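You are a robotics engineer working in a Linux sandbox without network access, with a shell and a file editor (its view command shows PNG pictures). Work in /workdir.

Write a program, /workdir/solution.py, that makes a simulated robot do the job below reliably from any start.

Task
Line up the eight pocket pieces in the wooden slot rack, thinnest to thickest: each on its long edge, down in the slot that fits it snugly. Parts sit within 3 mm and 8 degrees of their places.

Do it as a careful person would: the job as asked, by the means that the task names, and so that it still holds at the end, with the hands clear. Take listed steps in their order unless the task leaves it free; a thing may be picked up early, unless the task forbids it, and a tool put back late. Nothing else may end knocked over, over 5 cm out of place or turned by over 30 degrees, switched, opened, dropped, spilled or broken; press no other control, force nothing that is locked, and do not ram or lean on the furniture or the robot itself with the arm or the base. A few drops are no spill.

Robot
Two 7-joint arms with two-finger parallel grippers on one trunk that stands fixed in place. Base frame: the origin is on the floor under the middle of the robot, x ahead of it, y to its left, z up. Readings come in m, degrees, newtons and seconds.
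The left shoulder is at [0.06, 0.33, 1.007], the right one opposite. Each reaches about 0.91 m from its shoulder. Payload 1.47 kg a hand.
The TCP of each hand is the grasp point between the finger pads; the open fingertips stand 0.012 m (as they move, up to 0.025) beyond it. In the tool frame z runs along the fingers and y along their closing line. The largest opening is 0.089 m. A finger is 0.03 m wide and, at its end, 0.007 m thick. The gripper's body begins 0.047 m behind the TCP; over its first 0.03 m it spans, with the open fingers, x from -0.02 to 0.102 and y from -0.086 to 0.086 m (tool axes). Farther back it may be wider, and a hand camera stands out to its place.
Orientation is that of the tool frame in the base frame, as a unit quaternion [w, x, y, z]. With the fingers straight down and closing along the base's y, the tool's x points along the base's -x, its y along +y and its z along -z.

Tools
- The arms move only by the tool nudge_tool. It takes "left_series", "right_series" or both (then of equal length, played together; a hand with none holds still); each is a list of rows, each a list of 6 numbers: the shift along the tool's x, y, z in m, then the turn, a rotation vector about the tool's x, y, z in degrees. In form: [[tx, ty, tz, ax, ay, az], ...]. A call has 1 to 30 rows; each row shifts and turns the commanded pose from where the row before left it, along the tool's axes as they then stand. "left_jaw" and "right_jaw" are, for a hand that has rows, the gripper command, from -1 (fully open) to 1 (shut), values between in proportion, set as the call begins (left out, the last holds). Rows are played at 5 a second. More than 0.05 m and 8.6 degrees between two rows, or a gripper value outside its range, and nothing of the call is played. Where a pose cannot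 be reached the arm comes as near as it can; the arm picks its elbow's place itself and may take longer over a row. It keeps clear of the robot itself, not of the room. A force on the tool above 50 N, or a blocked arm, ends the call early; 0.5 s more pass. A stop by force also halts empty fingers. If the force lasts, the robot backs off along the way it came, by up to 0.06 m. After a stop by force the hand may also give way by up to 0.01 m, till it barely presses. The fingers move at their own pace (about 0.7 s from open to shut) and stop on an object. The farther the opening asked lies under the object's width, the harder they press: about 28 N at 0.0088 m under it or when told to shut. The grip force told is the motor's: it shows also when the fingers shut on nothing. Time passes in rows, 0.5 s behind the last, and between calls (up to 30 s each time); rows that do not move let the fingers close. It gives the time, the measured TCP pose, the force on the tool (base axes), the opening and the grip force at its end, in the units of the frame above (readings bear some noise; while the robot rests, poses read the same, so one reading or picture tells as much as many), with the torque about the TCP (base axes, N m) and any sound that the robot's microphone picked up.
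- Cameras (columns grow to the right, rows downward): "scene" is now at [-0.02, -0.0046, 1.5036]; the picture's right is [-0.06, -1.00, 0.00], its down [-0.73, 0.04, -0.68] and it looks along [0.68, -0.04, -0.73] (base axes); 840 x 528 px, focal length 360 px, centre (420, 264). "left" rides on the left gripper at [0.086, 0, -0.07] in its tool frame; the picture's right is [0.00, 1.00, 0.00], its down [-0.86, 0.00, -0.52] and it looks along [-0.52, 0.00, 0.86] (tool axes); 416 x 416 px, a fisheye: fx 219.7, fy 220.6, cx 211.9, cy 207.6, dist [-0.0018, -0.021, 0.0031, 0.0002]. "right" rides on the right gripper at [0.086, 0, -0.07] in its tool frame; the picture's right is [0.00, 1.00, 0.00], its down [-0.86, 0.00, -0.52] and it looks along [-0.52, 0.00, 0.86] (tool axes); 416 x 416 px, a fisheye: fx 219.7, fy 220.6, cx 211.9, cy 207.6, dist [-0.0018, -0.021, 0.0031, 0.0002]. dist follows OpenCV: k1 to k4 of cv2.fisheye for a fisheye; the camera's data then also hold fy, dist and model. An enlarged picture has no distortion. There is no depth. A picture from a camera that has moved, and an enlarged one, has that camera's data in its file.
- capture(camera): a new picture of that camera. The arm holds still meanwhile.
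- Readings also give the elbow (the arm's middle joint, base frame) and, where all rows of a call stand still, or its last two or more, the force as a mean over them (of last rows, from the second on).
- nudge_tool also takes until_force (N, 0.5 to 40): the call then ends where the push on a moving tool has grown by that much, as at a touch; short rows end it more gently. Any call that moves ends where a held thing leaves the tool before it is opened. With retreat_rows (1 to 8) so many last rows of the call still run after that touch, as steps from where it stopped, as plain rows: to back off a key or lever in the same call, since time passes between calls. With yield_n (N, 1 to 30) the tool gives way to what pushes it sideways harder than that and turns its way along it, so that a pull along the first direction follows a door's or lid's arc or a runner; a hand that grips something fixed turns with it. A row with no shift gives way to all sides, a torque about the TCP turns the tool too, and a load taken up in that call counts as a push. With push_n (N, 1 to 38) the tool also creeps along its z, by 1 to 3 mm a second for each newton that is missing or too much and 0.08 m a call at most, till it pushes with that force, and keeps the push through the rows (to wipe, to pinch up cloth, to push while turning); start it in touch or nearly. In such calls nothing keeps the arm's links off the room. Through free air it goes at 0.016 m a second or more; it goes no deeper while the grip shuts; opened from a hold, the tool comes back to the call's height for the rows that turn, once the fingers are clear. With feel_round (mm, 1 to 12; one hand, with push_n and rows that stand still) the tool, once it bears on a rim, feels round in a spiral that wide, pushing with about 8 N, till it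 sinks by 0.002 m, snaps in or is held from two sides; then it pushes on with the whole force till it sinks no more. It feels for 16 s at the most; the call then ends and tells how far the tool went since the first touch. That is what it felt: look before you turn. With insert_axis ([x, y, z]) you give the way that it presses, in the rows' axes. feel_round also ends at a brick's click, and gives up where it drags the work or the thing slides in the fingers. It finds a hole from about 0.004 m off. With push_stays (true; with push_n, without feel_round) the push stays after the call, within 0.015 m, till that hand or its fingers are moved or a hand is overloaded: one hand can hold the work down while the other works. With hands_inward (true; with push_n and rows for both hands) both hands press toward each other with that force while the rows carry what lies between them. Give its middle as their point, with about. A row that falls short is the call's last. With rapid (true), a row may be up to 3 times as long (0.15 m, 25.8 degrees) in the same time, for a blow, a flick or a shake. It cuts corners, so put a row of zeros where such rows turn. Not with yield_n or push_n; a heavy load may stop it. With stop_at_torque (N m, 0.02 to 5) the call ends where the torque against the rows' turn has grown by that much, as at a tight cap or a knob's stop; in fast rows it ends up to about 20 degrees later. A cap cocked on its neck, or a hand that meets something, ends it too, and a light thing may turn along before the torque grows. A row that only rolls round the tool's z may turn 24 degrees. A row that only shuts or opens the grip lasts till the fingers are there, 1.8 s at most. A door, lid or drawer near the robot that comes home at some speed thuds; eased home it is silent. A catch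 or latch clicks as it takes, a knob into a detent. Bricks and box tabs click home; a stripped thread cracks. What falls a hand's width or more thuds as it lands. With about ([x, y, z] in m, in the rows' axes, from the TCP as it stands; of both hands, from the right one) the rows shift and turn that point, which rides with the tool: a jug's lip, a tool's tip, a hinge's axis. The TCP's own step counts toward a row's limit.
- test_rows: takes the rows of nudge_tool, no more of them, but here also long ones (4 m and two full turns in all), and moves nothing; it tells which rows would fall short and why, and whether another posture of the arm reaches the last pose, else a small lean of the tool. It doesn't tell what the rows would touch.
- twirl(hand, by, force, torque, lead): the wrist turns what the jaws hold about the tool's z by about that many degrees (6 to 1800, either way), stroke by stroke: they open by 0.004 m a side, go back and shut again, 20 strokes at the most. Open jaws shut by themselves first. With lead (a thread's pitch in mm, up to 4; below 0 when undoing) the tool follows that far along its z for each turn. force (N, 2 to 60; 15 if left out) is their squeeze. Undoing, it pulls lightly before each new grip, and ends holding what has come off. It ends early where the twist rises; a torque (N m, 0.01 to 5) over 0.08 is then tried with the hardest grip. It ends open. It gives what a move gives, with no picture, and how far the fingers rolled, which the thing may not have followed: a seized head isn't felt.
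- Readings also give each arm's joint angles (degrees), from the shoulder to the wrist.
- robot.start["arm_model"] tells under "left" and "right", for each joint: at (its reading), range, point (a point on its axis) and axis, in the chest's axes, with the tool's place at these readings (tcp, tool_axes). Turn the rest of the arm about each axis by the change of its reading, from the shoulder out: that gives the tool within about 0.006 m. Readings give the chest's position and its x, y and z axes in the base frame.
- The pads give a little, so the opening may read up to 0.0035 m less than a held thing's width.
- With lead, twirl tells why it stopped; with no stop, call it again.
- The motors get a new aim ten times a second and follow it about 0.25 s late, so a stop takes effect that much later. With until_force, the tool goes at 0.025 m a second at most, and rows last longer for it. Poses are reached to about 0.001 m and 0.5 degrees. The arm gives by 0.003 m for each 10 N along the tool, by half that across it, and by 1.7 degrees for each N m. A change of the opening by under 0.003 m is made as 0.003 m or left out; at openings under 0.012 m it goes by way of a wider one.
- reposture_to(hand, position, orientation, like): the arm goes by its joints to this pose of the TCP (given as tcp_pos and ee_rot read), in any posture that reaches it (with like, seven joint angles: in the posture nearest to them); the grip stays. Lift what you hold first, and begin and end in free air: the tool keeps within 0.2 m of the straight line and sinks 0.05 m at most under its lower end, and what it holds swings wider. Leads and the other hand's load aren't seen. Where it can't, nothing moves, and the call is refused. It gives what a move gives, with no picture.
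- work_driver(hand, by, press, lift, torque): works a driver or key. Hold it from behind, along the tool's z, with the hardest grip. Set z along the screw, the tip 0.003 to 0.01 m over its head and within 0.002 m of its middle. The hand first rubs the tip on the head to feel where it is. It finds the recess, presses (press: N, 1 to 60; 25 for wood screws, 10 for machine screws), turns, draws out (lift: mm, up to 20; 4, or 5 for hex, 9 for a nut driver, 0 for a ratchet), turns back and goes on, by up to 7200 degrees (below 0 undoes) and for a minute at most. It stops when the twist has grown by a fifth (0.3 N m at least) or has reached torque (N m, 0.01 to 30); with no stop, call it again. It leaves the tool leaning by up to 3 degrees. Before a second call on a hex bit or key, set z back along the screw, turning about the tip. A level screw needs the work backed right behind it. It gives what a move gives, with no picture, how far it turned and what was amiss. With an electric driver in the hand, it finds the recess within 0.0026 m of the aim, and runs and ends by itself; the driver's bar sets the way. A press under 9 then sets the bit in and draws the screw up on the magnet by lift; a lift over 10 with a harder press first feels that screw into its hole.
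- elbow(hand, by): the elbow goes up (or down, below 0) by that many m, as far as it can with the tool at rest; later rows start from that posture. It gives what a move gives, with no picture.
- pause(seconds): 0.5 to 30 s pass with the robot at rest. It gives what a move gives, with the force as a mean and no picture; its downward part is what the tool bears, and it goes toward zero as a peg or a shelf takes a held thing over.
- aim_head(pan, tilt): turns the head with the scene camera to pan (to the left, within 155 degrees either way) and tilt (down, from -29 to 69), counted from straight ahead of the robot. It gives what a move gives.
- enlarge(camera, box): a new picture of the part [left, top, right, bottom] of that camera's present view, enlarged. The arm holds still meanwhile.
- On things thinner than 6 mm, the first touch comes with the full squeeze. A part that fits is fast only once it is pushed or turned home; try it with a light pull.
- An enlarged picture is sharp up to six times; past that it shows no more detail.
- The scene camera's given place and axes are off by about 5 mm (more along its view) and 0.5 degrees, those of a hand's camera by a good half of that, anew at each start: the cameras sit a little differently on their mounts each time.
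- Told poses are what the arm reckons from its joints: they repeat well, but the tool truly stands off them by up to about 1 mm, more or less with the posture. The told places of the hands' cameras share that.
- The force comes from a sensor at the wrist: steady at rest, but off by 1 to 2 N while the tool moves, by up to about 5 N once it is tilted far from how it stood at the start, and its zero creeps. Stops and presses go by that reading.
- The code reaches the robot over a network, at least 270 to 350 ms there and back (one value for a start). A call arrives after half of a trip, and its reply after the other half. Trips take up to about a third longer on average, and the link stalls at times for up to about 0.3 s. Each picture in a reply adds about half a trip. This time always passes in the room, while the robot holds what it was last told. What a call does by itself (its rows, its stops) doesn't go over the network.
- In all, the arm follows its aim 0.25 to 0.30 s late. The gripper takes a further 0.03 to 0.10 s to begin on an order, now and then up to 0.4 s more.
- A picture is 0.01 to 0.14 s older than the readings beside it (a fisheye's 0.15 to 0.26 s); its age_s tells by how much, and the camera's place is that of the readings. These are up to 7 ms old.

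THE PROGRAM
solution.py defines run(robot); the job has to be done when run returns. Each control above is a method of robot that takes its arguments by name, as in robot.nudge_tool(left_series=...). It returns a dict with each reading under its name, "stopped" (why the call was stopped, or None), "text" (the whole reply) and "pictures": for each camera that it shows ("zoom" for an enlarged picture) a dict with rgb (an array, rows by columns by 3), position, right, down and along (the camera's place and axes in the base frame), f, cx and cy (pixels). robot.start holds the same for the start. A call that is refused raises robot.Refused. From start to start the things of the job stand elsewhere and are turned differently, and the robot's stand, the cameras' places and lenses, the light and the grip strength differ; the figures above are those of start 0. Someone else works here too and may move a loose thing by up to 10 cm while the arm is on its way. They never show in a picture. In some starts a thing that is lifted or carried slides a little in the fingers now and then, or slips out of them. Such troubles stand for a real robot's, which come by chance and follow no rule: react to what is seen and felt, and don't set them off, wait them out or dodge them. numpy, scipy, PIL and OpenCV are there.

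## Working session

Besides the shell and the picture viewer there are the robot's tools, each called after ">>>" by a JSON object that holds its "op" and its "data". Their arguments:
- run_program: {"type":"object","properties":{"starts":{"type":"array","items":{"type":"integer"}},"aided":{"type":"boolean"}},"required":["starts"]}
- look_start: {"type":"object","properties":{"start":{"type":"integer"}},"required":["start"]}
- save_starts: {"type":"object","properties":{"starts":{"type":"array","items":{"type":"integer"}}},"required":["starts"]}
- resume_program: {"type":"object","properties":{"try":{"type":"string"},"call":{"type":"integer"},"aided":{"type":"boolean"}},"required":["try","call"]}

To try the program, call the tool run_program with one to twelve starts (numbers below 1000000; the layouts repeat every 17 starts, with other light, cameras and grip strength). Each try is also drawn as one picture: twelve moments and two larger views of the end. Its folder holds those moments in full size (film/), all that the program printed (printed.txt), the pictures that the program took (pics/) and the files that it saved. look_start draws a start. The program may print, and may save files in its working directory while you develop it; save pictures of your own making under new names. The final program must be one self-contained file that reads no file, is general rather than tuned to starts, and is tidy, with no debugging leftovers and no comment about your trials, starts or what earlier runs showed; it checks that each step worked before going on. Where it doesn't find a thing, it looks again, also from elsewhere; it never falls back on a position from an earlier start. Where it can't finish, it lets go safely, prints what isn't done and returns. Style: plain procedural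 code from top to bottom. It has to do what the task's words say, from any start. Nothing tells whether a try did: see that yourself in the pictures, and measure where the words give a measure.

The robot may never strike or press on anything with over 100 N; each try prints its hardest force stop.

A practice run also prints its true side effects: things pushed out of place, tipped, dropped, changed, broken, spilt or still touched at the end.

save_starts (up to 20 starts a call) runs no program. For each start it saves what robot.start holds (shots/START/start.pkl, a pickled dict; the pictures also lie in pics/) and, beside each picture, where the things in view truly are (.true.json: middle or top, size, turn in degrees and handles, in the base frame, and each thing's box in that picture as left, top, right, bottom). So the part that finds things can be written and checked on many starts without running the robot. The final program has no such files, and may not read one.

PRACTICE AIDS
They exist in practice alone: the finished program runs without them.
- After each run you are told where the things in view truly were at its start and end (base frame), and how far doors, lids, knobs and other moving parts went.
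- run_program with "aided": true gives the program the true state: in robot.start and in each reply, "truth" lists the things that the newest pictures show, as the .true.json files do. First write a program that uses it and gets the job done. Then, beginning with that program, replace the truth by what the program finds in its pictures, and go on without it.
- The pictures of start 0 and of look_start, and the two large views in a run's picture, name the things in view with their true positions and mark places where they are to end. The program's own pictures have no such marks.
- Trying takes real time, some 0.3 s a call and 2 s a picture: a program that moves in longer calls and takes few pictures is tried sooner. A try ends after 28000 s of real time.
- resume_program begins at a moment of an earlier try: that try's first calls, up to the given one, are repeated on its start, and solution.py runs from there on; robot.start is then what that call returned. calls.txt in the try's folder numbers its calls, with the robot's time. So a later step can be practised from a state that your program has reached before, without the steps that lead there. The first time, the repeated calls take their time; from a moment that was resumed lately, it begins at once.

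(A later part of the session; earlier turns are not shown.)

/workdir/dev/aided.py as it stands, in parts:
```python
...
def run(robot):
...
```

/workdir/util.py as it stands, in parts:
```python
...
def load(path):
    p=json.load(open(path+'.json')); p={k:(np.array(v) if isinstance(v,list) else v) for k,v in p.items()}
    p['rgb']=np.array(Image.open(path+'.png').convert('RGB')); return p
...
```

>>> {"op": "run_program", "data": {"starts": [0,2,3,5,7,8,13,15,29,21,23,33], "aided": true}}

```text
start 0: the program ran to its end; ended at 229 s after 146 calls; force stops 0; side effects: none; picture: runs/007_start0/film.png
truly, at the start (base frame, m): slot rack middle [0.663, 0.053, 0.778], turned -81.0 degrees; bottle opener middle [0.646, -0.308, 0.781], turned -83.0 degrees; key finder middle [0.749, 0.365, 0.783], turned -94.0 degrees; keyring light middle [0.738, -0.221, 0.781], turned 81.0 degrees; pocket loupe middle [0.661, 0.272, 0.783], turned -78.0 degrees; pocket compass middle [0.659, 0.362, 0.784], turned 96.0 degrees; pill case middle [0.736, -0.311, 0.782], turned -100.0 degrees; pocket tape measure middle [0.648, -0.218, 0.785], turned -88.0 degrees; pocket level middle [0.751, 0.275, 0.781], turned -92.0 degrees; line-up parts board middle [0.705, 0.319, 0.764], turned -88.0 degrees
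truly, at the end (base frame, m): slot rack middle [0.663, 0.053, 0.778], turned -81.0 degrees; bottle opener middle [0.649, 0.192, 0.796], turned -81.0 degrees; key finder middle [0.656, 0.16, 0.798], turned -81.0 degrees; keyring light middle [0.66, 0.124, 0.796], turned 99.0 degrees; pocket loupe middle [0.667, 0.088, 0.797], turned -82.0 degrees; pocket compass middle [0.671, 0.049, 0.797], turned 99.0 degrees; pill case middle [0.678, 0.009, 0.795], turned -81.0 degrees; pocket tape measure middle [0.685, -0.033, 0.796], turned -81.0 degrees; pocket level middle [0.692, -0.078, 0.792], turned -81.0 degrees
truly, parts that move: tare key slides from 0 (shut) to 2 (open) mm: -0 at the start, -0 to -0 on the way, -0 at the end; scale power key slides from 0 (shut) to 2 (open) mm: -0 at the start, -0 to -0 on the way, -0 at the end; lifting lever turns from 0 (shut) to 38 (open) degrees: -0 at the start, -0 to -0 on the way, -0 at the end; carabiner gate turns from 0 (shut) to 32 (open) degrees: -0 at the start, -0 to -0 on the way, -0 at the end
filled [0, 1, 2, 3, 4, 5, 6, 7]

start 2: the program ran to its end; ended at 256 s after 162 calls; force stops 0; side effects: none; picture: runs/007_start2/film.png
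truly, at the start (base frame, m): slot rack middle [0.531, 0.006, 0.775], turned 109.0 degrees; bottle opener middle [0.517, -0.373, 0.781], turned -75.0 degrees; key finder middle [0.594, 0.378, 0.783], turned -103.0 degrees; keyring light middle [0.595, -0.273, 0.781], turned 89.0 degrees; pocket loupe middle [0.494, 0.299, 0.783], turned -87.0 degrees; pocket compass middle [0.504, 0.389, 0.784], turned 87.0 degrees; pill case middle [0.606, -0.362, 0.782], turned -92.0 degrees; pocket tape measure middle [0.506, -0.283, 0.785], turned -80.0 degrees; pocket level middle [0.583, 0.289, 0.781], turned -101.0 degrees; line-up parts board middle [0.544, 0.339, 0.764], turned -97.0 degrees; line-up parts board middle [0.556, -0.323, 0.764], turned -83.0 degrees; pocket scale middle [0.772, 0.398, 0.769], turned -93.0 degrees
truly, at the end (base frame, m): slot rack middle [0.531, 0.006, 0.775], turned 109.0 degrees; bottle opener middle [0.57, -0.128, 0.791], turned -71.0 degrees; key finder middle [0.56, -0.097, 0.793], turned -71.0 degrees; keyring light middle [0.548, -0.064, 0.791], turned 109.0 degrees; pocket loupe middle [0.521, -0.034, 0.8], turned -71.0 degrees; pocket compass middle [0.523, 0.007, 0.794], turned 110.0 degrees; pill case middle [0.51, 0.047, 0.792], turned -71.0 degrees; pocket tape measure middle [0.495, 0.087, 0.795], turned -71.0 degrees; pocket level middle [0.481, 0.129, 0.791], turned -71.0 degrees; line-up parts board middle [0.544, 0.339, 0.764], turned -97.0 degrees; line-up parts board middle [0.556, -0.323, 0.764], turned -83.0 degrees; capsule cap middle [0.72, -0.447, 0.802], turned -90.0 degrees; yellow fob light middle [0.717, -0.489, 0.768], turned -29.0 degrees; fob light button middle [0.726, -0.494, 0.773], slid to -0.0 (shut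 0.0, open 0.002); pill capsule middle [0.72, -0.447, 0.782], turned -90.0 degrees; digital caliper middle [0.732, 0.641, 0.763], turned -88.0 degrees
truly, parts that move: caliper slider slides from 0 (shut) to 150 (open) mm: -0 at the start, -0 to -0 on the way, -0 at the end; fob light button slides from 0 (shut) to 2 (open) mm: -0 at the start, -0 to -0 on the way, -0 at the end; tare key slides from 0 (shut) to 2 (open) mm: -0 at the start, -0 to -0 on the way, -0 at the end; scale power key slides from 0 (shut) to 2 (open) mm: -0 at the start, -0 to -0 on the way, -0 at the end; gauge plunger slides from 0 (shut) to 30 (open) mm: -0 at the start, -0 to -0 on the way, -0 at the end; carabiner gate turns from 0 (shut) to 32 (open) degrees: -0 at the start, -0 to -0 on the way, -0 at the end; orange pen thumb slider slides from 0 (shut) to 8 (open) mm: 0 at the start, 0 to 0 on the way, 0 at the end
filled [0, 1, 2, 4, 5, 6, 7]

start 3: the program ran to its end; ended at 252 s after 154 calls; force stops 0; side effects: none; picture: runs/007_start3/film.png
truly, at the start (base frame, m): slot rack middle [0.6, 0.103, 0.775], turned -93.0 degrees; bottle opener middle [0.506, -0.234, 0.781], turned -81.0 degrees; key finder middle [0.606, 0.492, 0.783], turned -97.0 degrees; keyring light middle [0.595, -0.142, 0.781], turned 83.0 degrees; pocket loupe middle [0.514, 0.404, 0.783], turned -81.0 degrees; pocket compass middle [0.516, 0.494, 0.784], turned 93.0 degrees; pill case middle [0.596, -0.232, 0.782], turned -98.0 degrees; pocket tape measure middle [0.505, -0.144, 0.785], turned -86.0 degrees; pocket level middle [0.604, 0.402, 0.781], turned -95.0 degrees; line-up parts board middle [0.56, 0.448, 0.764], turned -91.0 degrees; line-up parts board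 middle [0.551, -0.188, 0.764], turned -89.0 degrees; pocket scale middle [0.772, 0.498, 0.769], turned -93.0 degrees; steel carabiner middle [0.719, -0.279, 0.767], turned -82.0 degrees
truly, at the end (base frame, m): slot rack middle [0.6, 0.103, 0.775], turned -93.0 degrees; bottle opener middle [0.616, 0.242, 0.791], turned -93.0 degrees; key finder middle [0.613, 0.21, 0.793], turned -93.0 degrees; keyring light middle [0.613, 0.175, 0.791], turned 87.0 degrees; pocket loupe middle [0.609, 0.138, 0.793], turned -94.0 degrees; pocket compass middle [0.609, 0.099, 0.794], turned 87.0 degrees; pill case middle [0.607, 0.058, 0.792], turned -93.0 degrees; pocket tape measure middle [0.604, 0.015, 0.795], turned -94.0 degrees; pocket level middle [0.601, -0.03, 0.791], turned -93.0 degrees; line-up parts board middle [0.56, 0.448, 0.764], turned -91.0 degrees; scale power key middle [0.73, 0.534, 0.777], slid to -0.0 (shut 0.0, open 0.002); tare key middle [0.726, 0.466, 0.777], slid to -0.0 (shut 0.0, open 0.002)
truly, parts that move: scale power key slides from 0 (shut) to 2 (open) mm: -0 at the start, -0 to -0 on the way, -0 at the end; tare key slides from 0 (shut) to 2 (open) mm: -0 at the start, -0 to -0 on the way, -0 at the end; lifting lever turns from 0 (shut) to 38 (open) degrees: -0 at the start, -0 to -0 on the way, -0 at the end; carabiner gate turns from 0 (shut) to 32 (open) degrees: -0 at the start, -0 to -0 on the way, -0 at the end; orange pen thumb slider slides from 0 (shut) to 8 (open) mm: 0 at the start, 0 to 0 on the way, 0 at the end
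filled [0, 1, 2, 3, 4, 5, 6, 7]

start 5: the program ran to its end; ended at 266 s after 165 calls; force stops 0; side effects: lineup level on the floor; picture: runs/007_start5/film.png
truly, at the start (base frame, m): slot rack middle [0.697, 0.026, 0.778], turned -96.0 degrees; bottle opener middle [0.64, -0.289, 0.781], turned -82.0 degrees; key finder middle [0.762, 0.427, 0.783], turned -95.0 degrees; keyring light middle [0.729, -0.198, 0.781], turned 82.0 degrees; pocket loupe middle [0.673, 0.336, 0.783], turned -79.0 degrees; pocket compass middle [0.672, 0.426, 0.784], turned 95.0 degrees; pill case middle [0.73, -0.288, 0.782], turned -99.0 degrees; pocket tape measure middle [0.639, -0.199, 0.785], turned -87.0 degrees; pocket level middle [0.763, 0.337, 0.781], turned -93.0 degrees
truly, at the end (base frame, m): slot rack middle [0.696, 0.024, 0.778], turned -96.0 degrees; bottle opener middle [0.639, -0.29, 0.781], turned -82.0 degrees; key finder middle [0.682, 0.135, 0.806], turned -100.0 degrees; keyring light middle [0.712, 0.095, 0.793], turned 84.0 degrees; pocket loupe middle [0.708, 0.058, 0.795], turned -96.0 degrees; pocket compass middle [0.704, 0.02, 0.797], turned 84.0 degrees; pill case middle [0.7, -0.022, 0.796], turned -96.0 degrees; pocket tape measure middle [0.694, -0.064, 0.799], turned -96.0 degrees; pocket level middle [0.089, 0.588, 0.011], turned 126.0 degrees
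truly, parts that move: tare key slides from 0 (shut) to 2 (open) mm: -0 at the start, -0 to -0 on the way, -0 at the end; scale power key slides from 0 (shut) to 2 (open) mm: -0 at the start, -0 to -0 on the way, -0 at the end; lifting lever turns from 0 (shut) to 38 (open) degrees: -0 at the start, -0 to -0 on the way, -0 at the end; carabiner gate turns from 0 (shut) to 32 (open) degrees: -0 at the start, -0 to -0 on the way, -0 at the end; orange pen thumb slider slides from 0 (shut) to 8 (open) mm: 0 at the start, 0 to 0 on the way, 0 at the end; caliper slider slides from 0 (shut) to 150 (open) mm: -0 at the start, -0 to -0 on the way, -0 at the end; gauge plunger slides from 0 (shut) to 30 (open) mm: -0 at the start, -0 to -0 on the way, -0 at the end; contact arm turns from 0 (shut) to 78 (open) degrees: -0 at the start, -0 to -0 on the way, -0 at the end
filled [2, 3, 4, 5, 6]

start 7: the program ran to its end; ended at 229 s after 145 calls; force stops 0; side effects: none; picture: runs/007_start7/film.png
truly, at the start (base frame, m): slot rack middle [0.584, -0.007, 0.778], turned 107.0 degrees; bottle opener middle [0.559, -0.411, 0.781], turned -87.0 degrees; key finder middle [0.668, 0.31, 0.783], turned -94.0 degrees; keyring light middle [0.657, -0.329, 0.781], turned 77.0 degrees; pocket loupe middle [0.581, 0.217, 0.783], turned -78.0 degrees; pocket compass middle [0.578, 0.307, 0.784], turned 96.0 degrees; pill case middle [0.649, -0.419, 0.782], turned -104.0 degrees; pocket tape measure middle [0.568, -0.321, 0.785], turned -92.0 degrees; pocket level middle [0.671, 0.22, 0.781], turned -92.0 degrees
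truly, at the end (base frame, m): slot rack middle [0.584, -0.007, 0.778], turned 107.0 degrees; bottle opener middle [0.616, -0.143, 0.791], turned -73.0 degrees; key finder middle [0.607, -0.112, 0.794], turned -74.0 degrees; keyring light middle [0.598, -0.078, 0.793], turned 107.0 degrees; pocket loupe middle [0.586, -0.043, 0.795], turned -73.0 degrees; pocket compass middle [0.576, -0.005, 0.797], turned 107.0 degrees; pill case middle [0.564, 0.034, 0.796], turned -73.0 degrees; pocket tape measure middle [0.552, 0.075, 0.799], turned -74.0 degrees; pocket level middle [0.538, 0.118, 0.797], turned -73.0 degrees; line-up parts board middle [0.608, -0.37, 0.764], turned -95.0 degrees; capsule cap middle [0.77, -0.497, 0.802], turned -90.0 degrees
truly, parts that move: tare key slides from 0 (shut) to 2 (open) mm: -0 at the start, -0 to -0 on the way, -0 at the end; scale power key slides from 0 (shut) to 2 (open) mm: -0 at the start, -0 to -0 on the way, -0 at the end; lifting lever turns from 0 (shut) to 38 (open) degrees: -0 at the start, -0 to -0 on the way, -0 at the end; gauge plunger slides from 0 (shut) to 30 (open) mm: -0 at the start, -0 to -0 on the way, -0 at the end; carabiner gate turns from 0 (shut) to 32 (open) degrees: -0 at the start, -0 to -0 on the way, -0 at the end; orange pen thumb slider slides from 0 (shut) to 8 (open) mm: 0 at the start, 0 to 0 on the way, 0 at the end
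filled [0, 1, 2, 3, 4, 5, 6, 7]

start 8: the program ran to its end; ended at 281 s after 184 calls; force stops 0; side effects: none; picture: runs/007_start8/film.png
truly, at the start (base frame, m): slot rack middle [0.651, -0.044, 0.775], turned -63.0 degrees; bottle opener middle [0.607, -0.42, 0.781], turned -81.0 degrees; key finder middle [0.711, 0.309, 0.783], turned -103.0 degrees; keyring light middle [0.694, -0.327, 0.781], turned 83.0 degrees; pocket loupe middle [0.611, 0.23, 0.783], turned -87.0 degrees; pocket compass middle [0.621, 0.32, 0.784], turned 87.0 degrees; pill case middle [0.697, -0.417, 0.782], turned -98.0 degrees; pocket tape measure middle [0.605, -0.33, 0.785], turned -86.0 degrees; pocket level middle [0.7, 0.22, 0.781], turned -101.0 degrees; line-up parts board middle [0.651, -0.374, 0.764], turned -89.0 degrees
truly, at the end (base frame, m): slot rack middle [0.65, -0.044, 0.775], turned -62.0 degrees; bottle opener middle [0.577, 0.075, 0.799], turned -62.0 degrees; key finder middle [0.608, 0.054, 0.793], turned -62.0 degrees; keyring light middle [0.624, 0.023, 0.791], turned 118.0 degrees; pocket loupe middle [0.641, -0.01, 0.793], turned -63.0 degrees; pocket compass middle [0.66, -0.044, 0.794], turned 117.0 degrees; pill case middle [0.678, -0.081, 0.792], turned -62.0 degrees; pocket tape measure middle [0.668, -0.137, 0.807], turned -60.0 degrees; pocket level middle [0.7, 0.22, 0.781], turned -101.0 degrees; line-up parts board middle [0.651, -0.374, 0.764], turned -89.0 degrees
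truly, parts that move: tare key slides from 0 (shut) to 2 (open) mm: -0 at the start, -0 to -0 on the way, -0 at the end; scale power key slides from 0 (shut) to 2 (open) mm: -0 at the start, -0 to -0 on the way, -0 at the end; carabiner gate turns from 0 (shut) to 32 (open) degrees: -0 at the start, -0 to -0 on the way, -0 at the end; fob light button slides from 0 (shut) to 2 (open) mm: -0 at the start, -0 to -0 on the way, -0 at the end; orange pen thumb slider slides from 0 (shut) to 8 (open) mm: 0 at the start, 0 to 0 on the way, 0 at the end
filled [1, 2, 3, 4, 5]

start 13: the program ran to its end; ended at 235 s after 143 calls; force stops 0; side effects: none; picture: runs/007_start13/film.png
truly, at the start (base frame, m): slot rack middle [0.727, -0.048, 0.775], turned -100.0 degrees; bottle opener middle [0.657, -0.42, 0.781], turned -75.0 degrees; key finder middle [0.74, 0.306, 0.783], turned -100.0 degrees; keyring light middle [0.736, -0.32, 0.781], turned 89.0 degrees; pocket loupe middle [0.643, 0.223, 0.783], turned -84.0 degrees; pocket compass middle [0.65, 0.312, 0.784], turned 90.0 degrees; pill case middle [0.746, -0.41, 0.782], turned -92.0 degrees; pocket tape measure middle [0.646, -0.331, 0.785], turned -80.0 degrees; pocket level middle [0.733, 0.216, 0.781], turned -98.0 degrees
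truly, at the end (base frame, m): slot rack middle [0.727, -0.048, 0.775], turned -100.0 degrees; bottle opener middle [0.761, 0.089, 0.791], turned -101.0 degrees; key finder middle [0.755, 0.055, 0.793], turned -100.0 degrees; keyring light middle [0.748, 0.022, 0.791], turned 79.0 degrees; pocket loupe middle [0.742, -0.014, 0.793], turned -100.0 degrees; pocket compass middle [0.735, -0.054, 0.794], turned 80.0 degrees; pill case middle [0.727, -0.093, 0.792], turned -100.0 degrees; pocket tape measure middle [0.72, -0.135, 0.795], turned -100.0 degrees; pocket level middle [0.712, -0.18, 0.791], turned -100.0 degrees
truly, parts that move: tare key slides from 0 (shut) to 2 (open) mm: -0 at the start, -0 to -0 on the way, -0 at the end; scale power key slides from 0 (shut) to 2 (open) mm: -0 at the start, -0 to -0 on the way, -0 at the end; lifting lever turns from 0 (shut) to 38 (open) degrees: -0 at the start, -0 to -0 on the way, -0 at the end; carabiner gate turns from 0 (shut) to 32 (open) degrees: -0 at the start, -0 to -0 on the way, -0 at the end; fob light button slides from 0 (shut) to 2 (open) mm: -0 at the start, -0 to -0 on the way, -0 at the end; orange pen thumb slider slides from 0 (shut) to 8 (open) mm: 0 at the start, 0 to 0 on the way, 0 at the end
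filled [0, 1, 2, 3, 4, 5, 6, 7]

start 15: the program ran to its end; ended at 231 s after 152 calls; force stops 0; side effects: none; picture: runs/007_start15/film.png
truly, at the start (base frame, m): slot rack middle [0.739, 0.041, 0.775], turned -86.0 degrees; bottle opener middle [0.638, -0.327, 0.781], turned -81.0 degrees; key finder middle [0.744, 0.402, 0.783], turned -86.0 degrees; keyring light middle [0.726, -0.236, 0.781], turned 83.0 degrees; pocket loupe middle [0.671, 0.297, 0.783], turned -70.0 degrees; pocket compass middle [0.655, 0.386, 0.784], turned 104.0 degrees; pill case middle [0.728, -0.326, 0.782], turned -98.0 degrees; pocket tape measure middle [0.636, -0.237, 0.785], turned -86.0 degrees; pocket level middle [0.76, 0.313, 0.781], turned -84.0 degrees
truly, at the end (base frame, m): slot rack middle [0.739, 0.041, 0.775], turned -86.0 degrees; bottle opener middle [0.638, -0.327, 0.781], turned -81.0 degrees; key finder middle [0.738, 0.149, 0.793], turned -86.0 degrees; keyring light middle [0.742, 0.114, 0.791], turned 94.0 degrees; pocket loupe middle [0.744, 0.077, 0.793], turned -86.0 degrees; pocket compass middle [0.746, 0.038, 0.794], turned 94.0 degrees; pill case middle [0.75, -0.002, 0.792], turned -86.0 degrees; pocket tape measure middle [0.723, -0.046, 0.807], turned -87.0 degrees; pocket level middle [0.755, -0.09, 0.791], turned -86.0 degrees
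truly, parts that move: tare key slides from 0 (shut) to 2 (open) mm: -0 at the start, -0 to -0 on the way, -0 at the end; scale power key slides from 0 (shut) to 2 (open) mm: -0 at the start, -0 to -0 on the way, -0 at the end; lifting lever turns from 0 (shut) to 38 (open) degrees: -0 at the start, -0 to -0 on the way, -0 at the end; carabiner gate turns from 0 (shut) to 32 (open) degrees: -0 at the start, -0 to -0 on the way, -0 at the end; orange pen thumb slider slides from 0 (shut) to 8 (open) mm: 0 at the start, 0 to 0 on the way, 0 at the end
filled [1, 2, 3, 4, 5, 7]

start 29: the program ran to its end; ended at 235 s after 151 calls; force stops 0; side effects: none; picture: runs/007_start29/film.png
truly, at the start (base frame, m): slot rack middle [0.609, 0.01, 0.775], turned -86.0 degrees; bottle opener middle [0.548, -0.333, 0.781], turned -82.0 degrees; key finder middle [0.643, 0.377, 0.783], turned -99.0 degrees; keyring light middle [0.637, -0.242, 0.781], turned 82.0 degrees; pocket loupe middle [0.549, 0.292, 0.783], turned -83.0 degrees; pocket compass middle [0.553, 0.382, 0.784], turned 91.0 degrees; pill case middle [0.638, -0.332, 0.782], turned -99.0 degrees; pocket tape measure middle [0.547, -0.243, 0.785], turned -87.0 degrees; pocket level middle [0.639, 0.287, 0.781], turned -97.0 degrees; line-up parts board middle [0.596, 0.335, 0.764], turned -93.0 degrees; line-up parts board middle [0.593, -0.287, 0.764], turned -90.0 degrees
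truly, at the end (base frame, m): slot rack middle [0.609, 0.01, 0.775], turned -86.0 degrees; bottle opener middle [0.608, 0.151, 0.791], turned -85.0 degrees; key finder middle [0.611, 0.117, 0.793], turned -86.0 degrees; keyring light middle [0.612, 0.082, 0.791], turned 94.0 degrees; pocket loupe middle [0.615, 0.045, 0.793], turned -86.0 degrees; pocket compass middle [0.619, 0.007, 0.794], turned 94.0 degrees; pill case middle [0.62, -0.035, 0.792], turned -86.0 degrees; pocket tape measure middle [0.624, -0.077, 0.795], turned -87.0 degrees; pocket level middle [0.627, -0.122, 0.791], turned -86.0 degrees; line-up parts board middle [0.596, 0.335, 0.764], turned -93.0 degrees; line-up parts board middle [0.593, -0.287, 0.764], turned -90.0 degrees
truly, parts that move: tare key slides from 0 (shut) to 2 (open) mm: -0 at the start, -0 to -0 on the way, -0 at the end; scale power key slides from 0 (shut) to 2 (open) mm: -0 at the start, -0 to -0 on the way, -0 at the end; lifting lever turns from 0 (shut) to 38 (open) degrees: -0 at the start, -0 to -0 on the way, -0 at the end; carabiner gate turns from 0 (shut) to 32 (open) degrees: -0 at the start, -0 to -0 on the way, -0 at the end; orange pen thumb slider slides from 0 (shut) to 8 (open) mm: 0 at the start, 0 to 0 on the way, 0 at the end
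filled [0, 1, 2, 3, 4, 5, 6, 7]

start 21: the program ran to its end; ended at 238 s after 151 calls; force stops 0; side effects: none; picture: runs/007_start21/film.png
truly, at the start (base frame, m): slot rack middle [0.661, 0.037, 0.775], turned -93.0 degrees; bottle opener middle [0.565, -0.295, 0.781], turned -82.0 degrees; key finder middle [0.654, 0.394, 0.783], turned -99.0 degrees; keyring light middle [0.655, -0.205, 0.781], turned 82.0 degrees; pocket loupe middle [0.559, 0.309, 0.783], turned -83.0 degrees; pocket compass middle [0.564, 0.399, 0.784], turned 91.0 degrees; pill case middle [0.655, -0.295, 0.782], turned -99.0 degrees; pocket tape measure middle [0.565, -0.205, 0.785], turned -87.0 degrees; pocket level middle [0.649, 0.304, 0.781], turned -97.0 degrees; line-up parts board middle [0.61, -0.25, 0.764], turned -90.0 degrees
truly, at the end (base frame, m): slot rack middle [0.662, 0.043, 0.775], turned -93.0 degrees; bottle opener middle [0.588, 0.03, 0.764], turned 177.0 degrees; key finder middle [0.676, 0.15, 0.793], turned -93.0 degrees; keyring light middle [0.675, 0.115, 0.791], turned 87.0 degrees; pocket loupe middle [0.672, 0.078, 0.793], turned -93.0 degrees; pocket compass middle [0.663, 0.039, 0.8], turned 87.0 degrees; pill case middle [0.669, -0.002, 0.792], turned -93.0 degrees; pocket tape measure middle [0.665, -0.045, 0.795], turned -93.0 degrees; pocket level middle [0.662, -0.09, 0.791], turned -93.0 degrees; line-up parts board middle [0.607, 0.351, 0.764], turned -93.0 degrees
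truly, parts that move: tare key slides from 0 (shut) to 2 (open) mm: -0 at the start, -0 to -0 on the way, -0 at the end; scale power key slides from 0 (shut) to 2 (open) mm: -0 at the start, -0 to -0 on the way, -0 at the end; lifting lever turns from 0 (shut) to 38 (open) degrees: -0 at the start, -0 to -0 on the way, -0 at the end; carabiner gate turns from 0 (shut) to 32 (open) degrees: -0 at the start, -0 to -0 on the way, -0 at the end; contact arm turns from 0 (shut) to 78 (open) degrees: -0 at the start, -0 to -0 on the way, -0 at the end; orange pen thumb slider slides from 0 (shut) to 8 (open) mm: 0 at the start, 0 to 0 on the way, 0 at the end; white pen thumb slider slides from 0 (shut) to 8 (open) mm: 0 at the start, 0 to 0 on the way, 0 at the end
filled [1, 2, 3, 5, 6, 7]

start 23: the program ran to its end; ended at 238 s after 151 calls; force stops 0; side effects: none; picture: runs/007_start23/film.png
truly, at the start (base frame, m): slot rack middle [0.659, 0.087, 0.775], turned -89.0 degrees; bottle opener middle [0.546, -0.286, 0.781], turned -90.0 degrees; key finder middle [0.654, 0.43, 0.783], turned -103.0 degrees; keyring light middle [0.648, -0.21, 0.781], turned 74.0 degrees; pocket loupe middle [0.554, 0.352, 0.783], turned -87.0 degrees; pocket compass middle [0.565, 0.441, 0.784], turned 87.0 degrees; pill case middle [0.635, -0.299, 0.782], turned -107.0 degrees; pocket tape measure middle [0.559, -0.197, 0.785], turned -95.0 degrees; pocket level middle [0.643, 0.341, 0.781], turned -101.0 degrees; line-up parts board middle [0.604, 0.391, 0.764], turned -97.0 degrees; line-up parts board middle [0.597, -0.248, 0.764], turned -98.0 degrees
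truly, at the end (base frame, m): slot rack middle [0.659, 0.087, 0.775], turned -89.0 degrees; bottle opener middle [0.665, 0.227, 0.791], turned -89.0 degrees; key finder middle [0.665, 0.194, 0.793], turned -88.0 degrees; keyring light middle [0.667, 0.159, 0.791], turned 92.0 degrees; pocket loupe middle [0.666, 0.122, 0.793], turned -88.0 degrees; pocket compass middle [0.668, 0.083, 0.794], turned 91.0 degrees; pill case middle [0.669, 0.043, 0.792], turned -89.0 degrees; pocket tape measure middle [0.67, -0.001, 0.795], turned -88.0 degrees; pocket level middle [0.671, -0.046, 0.791], turned -88.0 degrees; line-up parts board middle [0.604, 0.391, 0.764], turned -97.0 degrees
truly, parts that move: tare key slides from 0 (shut) to 2 (open) mm: -0 at the start, -0 to -0 on the way, -0 at the end; scale power key slides from 0 (shut) to 2 (open) mm: -0 at the start, -0 to -0 on the way, -0 at the end; lifting lever turns from 0 (shut) to 38 (open) degrees: -0 at the start, -0 to -0 on the way, -0 at the end; gauge plunger slides from 0 (shut) to 30 (open) mm: -0 at the start, -0 to -0 on the way, -0 at the end; carabiner gate turns from 0 (shut) to 32 (open) degrees: -0 at the start, -0 to -0 on the way, -0 at the end; orange pen thumb slider slides from 0 (shut) to 8 (open) mm: 0 at the start, 0 to 0 on the way, 0 at the end
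filled [0, 1, 2, 3, 4, 5, 6, 7]

start 33: the program ran to its end; ended at 250 s after 151 calls; force stops 0; side effects: none; picture: runs/007_start33/film.png
truly, at the start (base frame, m): slot rack middle [0.694, -0.071, 0.778], turned 74.0 degrees; bottle opener middle [0.662, -0.385, 0.781], turned -81.0 degrees; key finder middle [0.735, 0.357, 0.783], turned -93.0 degrees; keyring light middle [0.75, -0.293, 0.781], turned 83.0 degrees; pocket loupe middle [0.651, 0.262, 0.783], turned -77.0 degrees; pocket compass middle [0.646, 0.352, 0.784], turned 97.0 degrees; pill case middle [0.752, -0.383, 0.782], turned -98.0 degrees; pocket tape measure middle [0.66, -0.295, 0.785], turned -86.0 degrees; pocket level middle [0.741, 0.267, 0.781], turned -91.0 degrees
truly, at the end (base frame, m): slot rack middle [0.694, -0.071, 0.778], turned 74.0 degrees; bottle opener middle [0.649, -0.203, 0.796], turned -105.0 degrees; key finder middle [0.658, -0.171, 0.798], turned -106.0 degrees; keyring light middle [0.668, -0.138, 0.796], turned 74.0 degrees; pocket loupe middle [0.676, -0.102, 0.796], turned -105.0 degrees; pocket compass middle [0.687, -0.064, 0.797], turned 74.0 degrees; pill case middle [0.699, -0.025, 0.795], turned -105.0 degrees; pocket tape measure middle [0.711, 0.017, 0.796], turned -106.0 degrees; pocket level middle [0.721, 0.06, 0.792], turned -106.0 degrees
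truly, parts that move: tare key slides from 0 (shut) to 2 (open) mm: -0 at the start, -0 to -0 on the way, -0 at the end; scale power key slides from 0 (shut) to 2 (open) mm: -0 at the start, -0 to -0 on the way, -0 at the end; carabiner gate turns from 0 (shut) to 32 (open) degrees: -0 at the start, -0 to -0 on the way, -0 at the end; lifting lever turns from 0 (shut) to 38 (open) degrees: -0 at the start, -0 to -0 on the way, -0 at the end; orange pen thumb slider slides from 0 (shut) to 8 (open) mm: 0 at the start, 0 to 0 on the way, 0 at the end; fob light button slides from 0 (shut) to 2 (open) mm: -0 at the start, -0 to -0 on the way, -0 at the end
filled [0, 1, 2, 3, 4, 5, 6, 7]
```

```bash
cd /workdir; cat > dev/trace.py <<'E'
import sys,pickle,numpy as np
from scipy.spatial.transform import Rotation as Rot
np.set_printoptions(precision=1,suppress=True,linewidth=200)
NAMES = ["bottle opener", "key finder", "keyring light", "pocket loupe", "pocket compass","pill case", "pocket tape measure", "pocket level"]
def trace(run,a=None,b=None,name=None):
    L=pickle.load(open(run+'/log.pkl','rb')); last={}; held={}
    for k,l in enumerate(L):
        o=l['out']; T={t['name']:t for t in o.get('truth',[])}
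        for h in('left','right'):
            if h+'_tcp_pos' not in o: continue
            g=o[h+'_finger_gap']; f=o[h+'_grip_force']
            if f>8 and g>0.005 and h not in held: held[h]=NAMES[int(np.clip(round((g*1000-8)/2),0,7))]
            if h not in held: continue
            n=held[h]; t=T.get(n); q=o[h+'_ee_rot']; R=Rot.from_quat([*q[1:],q[0]]).as_matrix(); p=np.array(o[h+'_tcp_pos'])
            y=R[:,1]; x=np.cross([0,0,1],y); 
            if t:
                d=np.array(t['centre'])-p; v=np.array([d@x*1000,d[2]*1000,t['tilt']])
                ch=n in last and abs(v-last[n]).max()>2.2
                if ch or (a is not None and a<=k<=b): print(run[-8:],k+1,l['call'],o['clock'],n,'rel',last.get(n),'->',v,'gap',g,f,'tcp',p*1000,'F',o[h+'_contact_force'],(o['stopped'] or '')[:100])
                last[n]=v
            if f<8 or g<0.005:
                if g<0.005: print(run[-8:],k+1,l['call'],o['clock'],n,'LOST',t,o['stopped'],p*1000)
                del held[h]
if __name__=='__main__':
    for r in sys.argv[1:]: trace(r)
E
python3 dev/trace.py runs/007_start* runs/006* | cut -c1-260; grep "TEXT\|DROPPED\|FAILED\|MOVED\|unreach" runs/007*/notes.txt | cut -c1-250
```

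```text
_start15 147 nudge_tool 222.7 pocket tape measure rel [  7.8 -23.9   0. ] -> [  8.8 -57.8   0. ] gap 0.0603 0.1 tcp [714.3 -47.5 864.8] F [-0.5, 0.8, -0.3] 
7_start2 55 nudge_tool 85.9 pocket loupe rel [  0.1 -22.8   0. ] -> [ 15.1 -63.9  24. ] gap 0.0604 0.0 tcp [507.1 -40.1 863.9] F [0.5, 0.1, 0.0] 
_start21 34 nudge_tool 57.5 pocket compass rel [  3.9 -23.3   0. ] -> [  3.  -28.6   1. ] gap 0.0161 28.1 tcp [634.   34.1 866.6] F [0.5, 0.4, 0.4] 
_start21 55 nudge_tool 87.7 pocket compass rel [  2.8 -28.5   1. ] -> [ 20.7 -65.4  22. ] gap 0.0601 0.0 tcp [633.3  34.  866.4] F [0.2, 0.1, 0.2] 
_start21 80 nudge_tool 125.0 key finder rel [ -0.3 -23.3   1. ] -> [ -0.1 -26.2   1. ] gap 0.0099 28.2 tcp [642.1 145.6 865.2] F [-0.2, -0.2, -0.2] 
_start21 99 nudge_tool 156.6 bottle opener rel [ 15.8 -28.9   0. ] -> [-28.4 -99.6  90. ] gap 0.0 23.4 tcp [618.2 116.6 863.6] F [-0.6, -0.5, -0.1] stopped in row 17 (right hand): the held thing left the tool; the commanded pose is now the measured
_start21 99 nudge_tool 156.6 bottle opener LOST {'name': 'bottle opener', 'centre': [0.588, 0.03, 0.764], 'size': [0.008, 0.058, 0.026], 'yaw': 177.0, 'tilt': 90, 'foot_top_z': [0.76, 0.768]} stopped in row 17 (right hand): the held thing left the tool; the co
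7_start5 19 nudge_tool 33.0 pocket level rel [ 10.9 -28.3   0. ] -> [ 10.8 -32.4   5. ] gap 0.0221 27.9 tcp [ 649.3 -101.6  873.4] F [-0.2, -0.9, -0.5] 
7_start5 37 nudge_tool 60.5 pocket level rel [  9.8 -32.6   6. ] -> [  8.6 -66.7  91. ] gap 0.0601 0.0 tcp [ 648.8 -102.4  872.7] F [0.2, -0.5, 0.3] 
7_start5 80 nudge_tool 129.7 key finder rel [  4.4 -25.9   0. ] -> [  4.5 -30.4   2. ] gap 0.0101 27.6 tcp [680.7 136.7 866.4] F [-0.1, -0.9, -0.2] 
7_start5 98 nudge_tool 157.5 key finder rel [  3.7 -30.    1. ] -> [  3.3 -59.1   0. ] gap 0.0601 0.1 tcp [678.9 137.2 865.1] F [0.3, -0.7, -0.1] 
7_start5 157 nudge_tool 252.3 pocket tape measure rel [  5.  -23.7   0. ] -> [  3.3 -18.   13. ] gap 0.0199 27.7 tcp [685.8 -63.  822. ] F [0.9, 6.5, 7.0] 
7_start5 160 nudge_tool 256.7 pocket tape measure rel [  4.  -17.9  13. ] -> [  4.  -22.8   1. ] gap 0.0319 0.1 tcp [690.  -63.6 821.8] F [-0.2, 0.3, 0.2] 
7_start8 105 nudge_tool 160.8 bottle opener rel [  4.6 -27.3   0. ] -> [ 18.1 -67.4  23. ] gap 0.06 0.1 tcp [560.6  67.3 866.4] F [0.1, -0.4, 0.5] 
7_start8 122 nudge_tool 187.8 keyring light rel [  0.8 -24.    1. ] -> [  3.9 -27.    0. ] gap 0.0239 0.0 tcp [620.5  21.3 818. ] F [0.0, -0.1, 0.7] 
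7_start8 150 nudge_tool 230.3 pill case rel [  0.6 -23.6   1. ] -> [  4.2 -24.5   0. ] gap 0.03 0.1 tcp [674.5 -83.4 816.5] F [0.1, 0.0, 0.5] 
7_start8 179 nudge_tool 272.8 pocket tape measure rel [  3.5 -23.3   0. ] -> [  3.4 -56.1   0. ] gap 0.0604 0.1 tcp [ 664.9 -138.4  863.1] F [0.2, -0.2, 0.2] 
runs/007_start15/notes.txt:[79] unreachable 0
runs/007_start15/notes.txt:[145] FAILED 6
runs/007_start2/notes.txt:[53] FAILED 3
runs/007_start21/notes.txt:[53] FAILED 4
runs/007_start21/notes.txt:[99] DROPPED 0
runs/007_start21/notes.txt:[99] FAILED 0
runs/007_start5/notes.txt:[35] FAILED 7
runs/007_start5/notes.txt:[96] FAILED 1
runs/007_start5/notes.txt:[104] unreachable 0
runs/007_start5/notes.txt:[151]    TEXT nudge_tool ['stops so far: 1']
runs/007_start5/notes.txt:[152]    TEXT nudge_tool ['stops so far: 1']
runs/007_start5/notes.txt:[153]    TEXT nudge_tool ['stops so far: 1']
runs/007_start5/notes.txt:[155]    TEXT pause ['stops so far: 1']
runs/007_start5/notes.txt:[156]    TEXT nudge_tool ['stops so far: 1']
runs/007_start5/notes.txt:[157]    TEXT nudge_tool ['stops so far: 1']
runs/007_start5/notes.txt:[158]    TEXT nudge_tool ['heard: thud, thud', 'stops so far: 1']
runs/007_start5/notes.txt:[159]    TEXT nudge_tool ['stops so far: 1']
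runs/007_start5/notes.txt:[160]    TEXT nudge_tool ['stops so far: 1']
runs/007_start5/notes.txt:[161]    TEXT nudge_tool ['stops so far: 1']
runs/007_start5/notes.txt:[163]    TEXT nudge_tool ['stops so far: 1']
runs/007_start5/notes.txt:[165]    TEXT pause ['stops so far: 1']
runs/007_start8/notes.txt:[11] unreachable 7
runs/007_start8/notes.txt:[95] RACK MOVED
runs/007_start8/notes.txt:[103] FAILED 0
runs/007_start8/notes.txt:[177] FAILED 6
```

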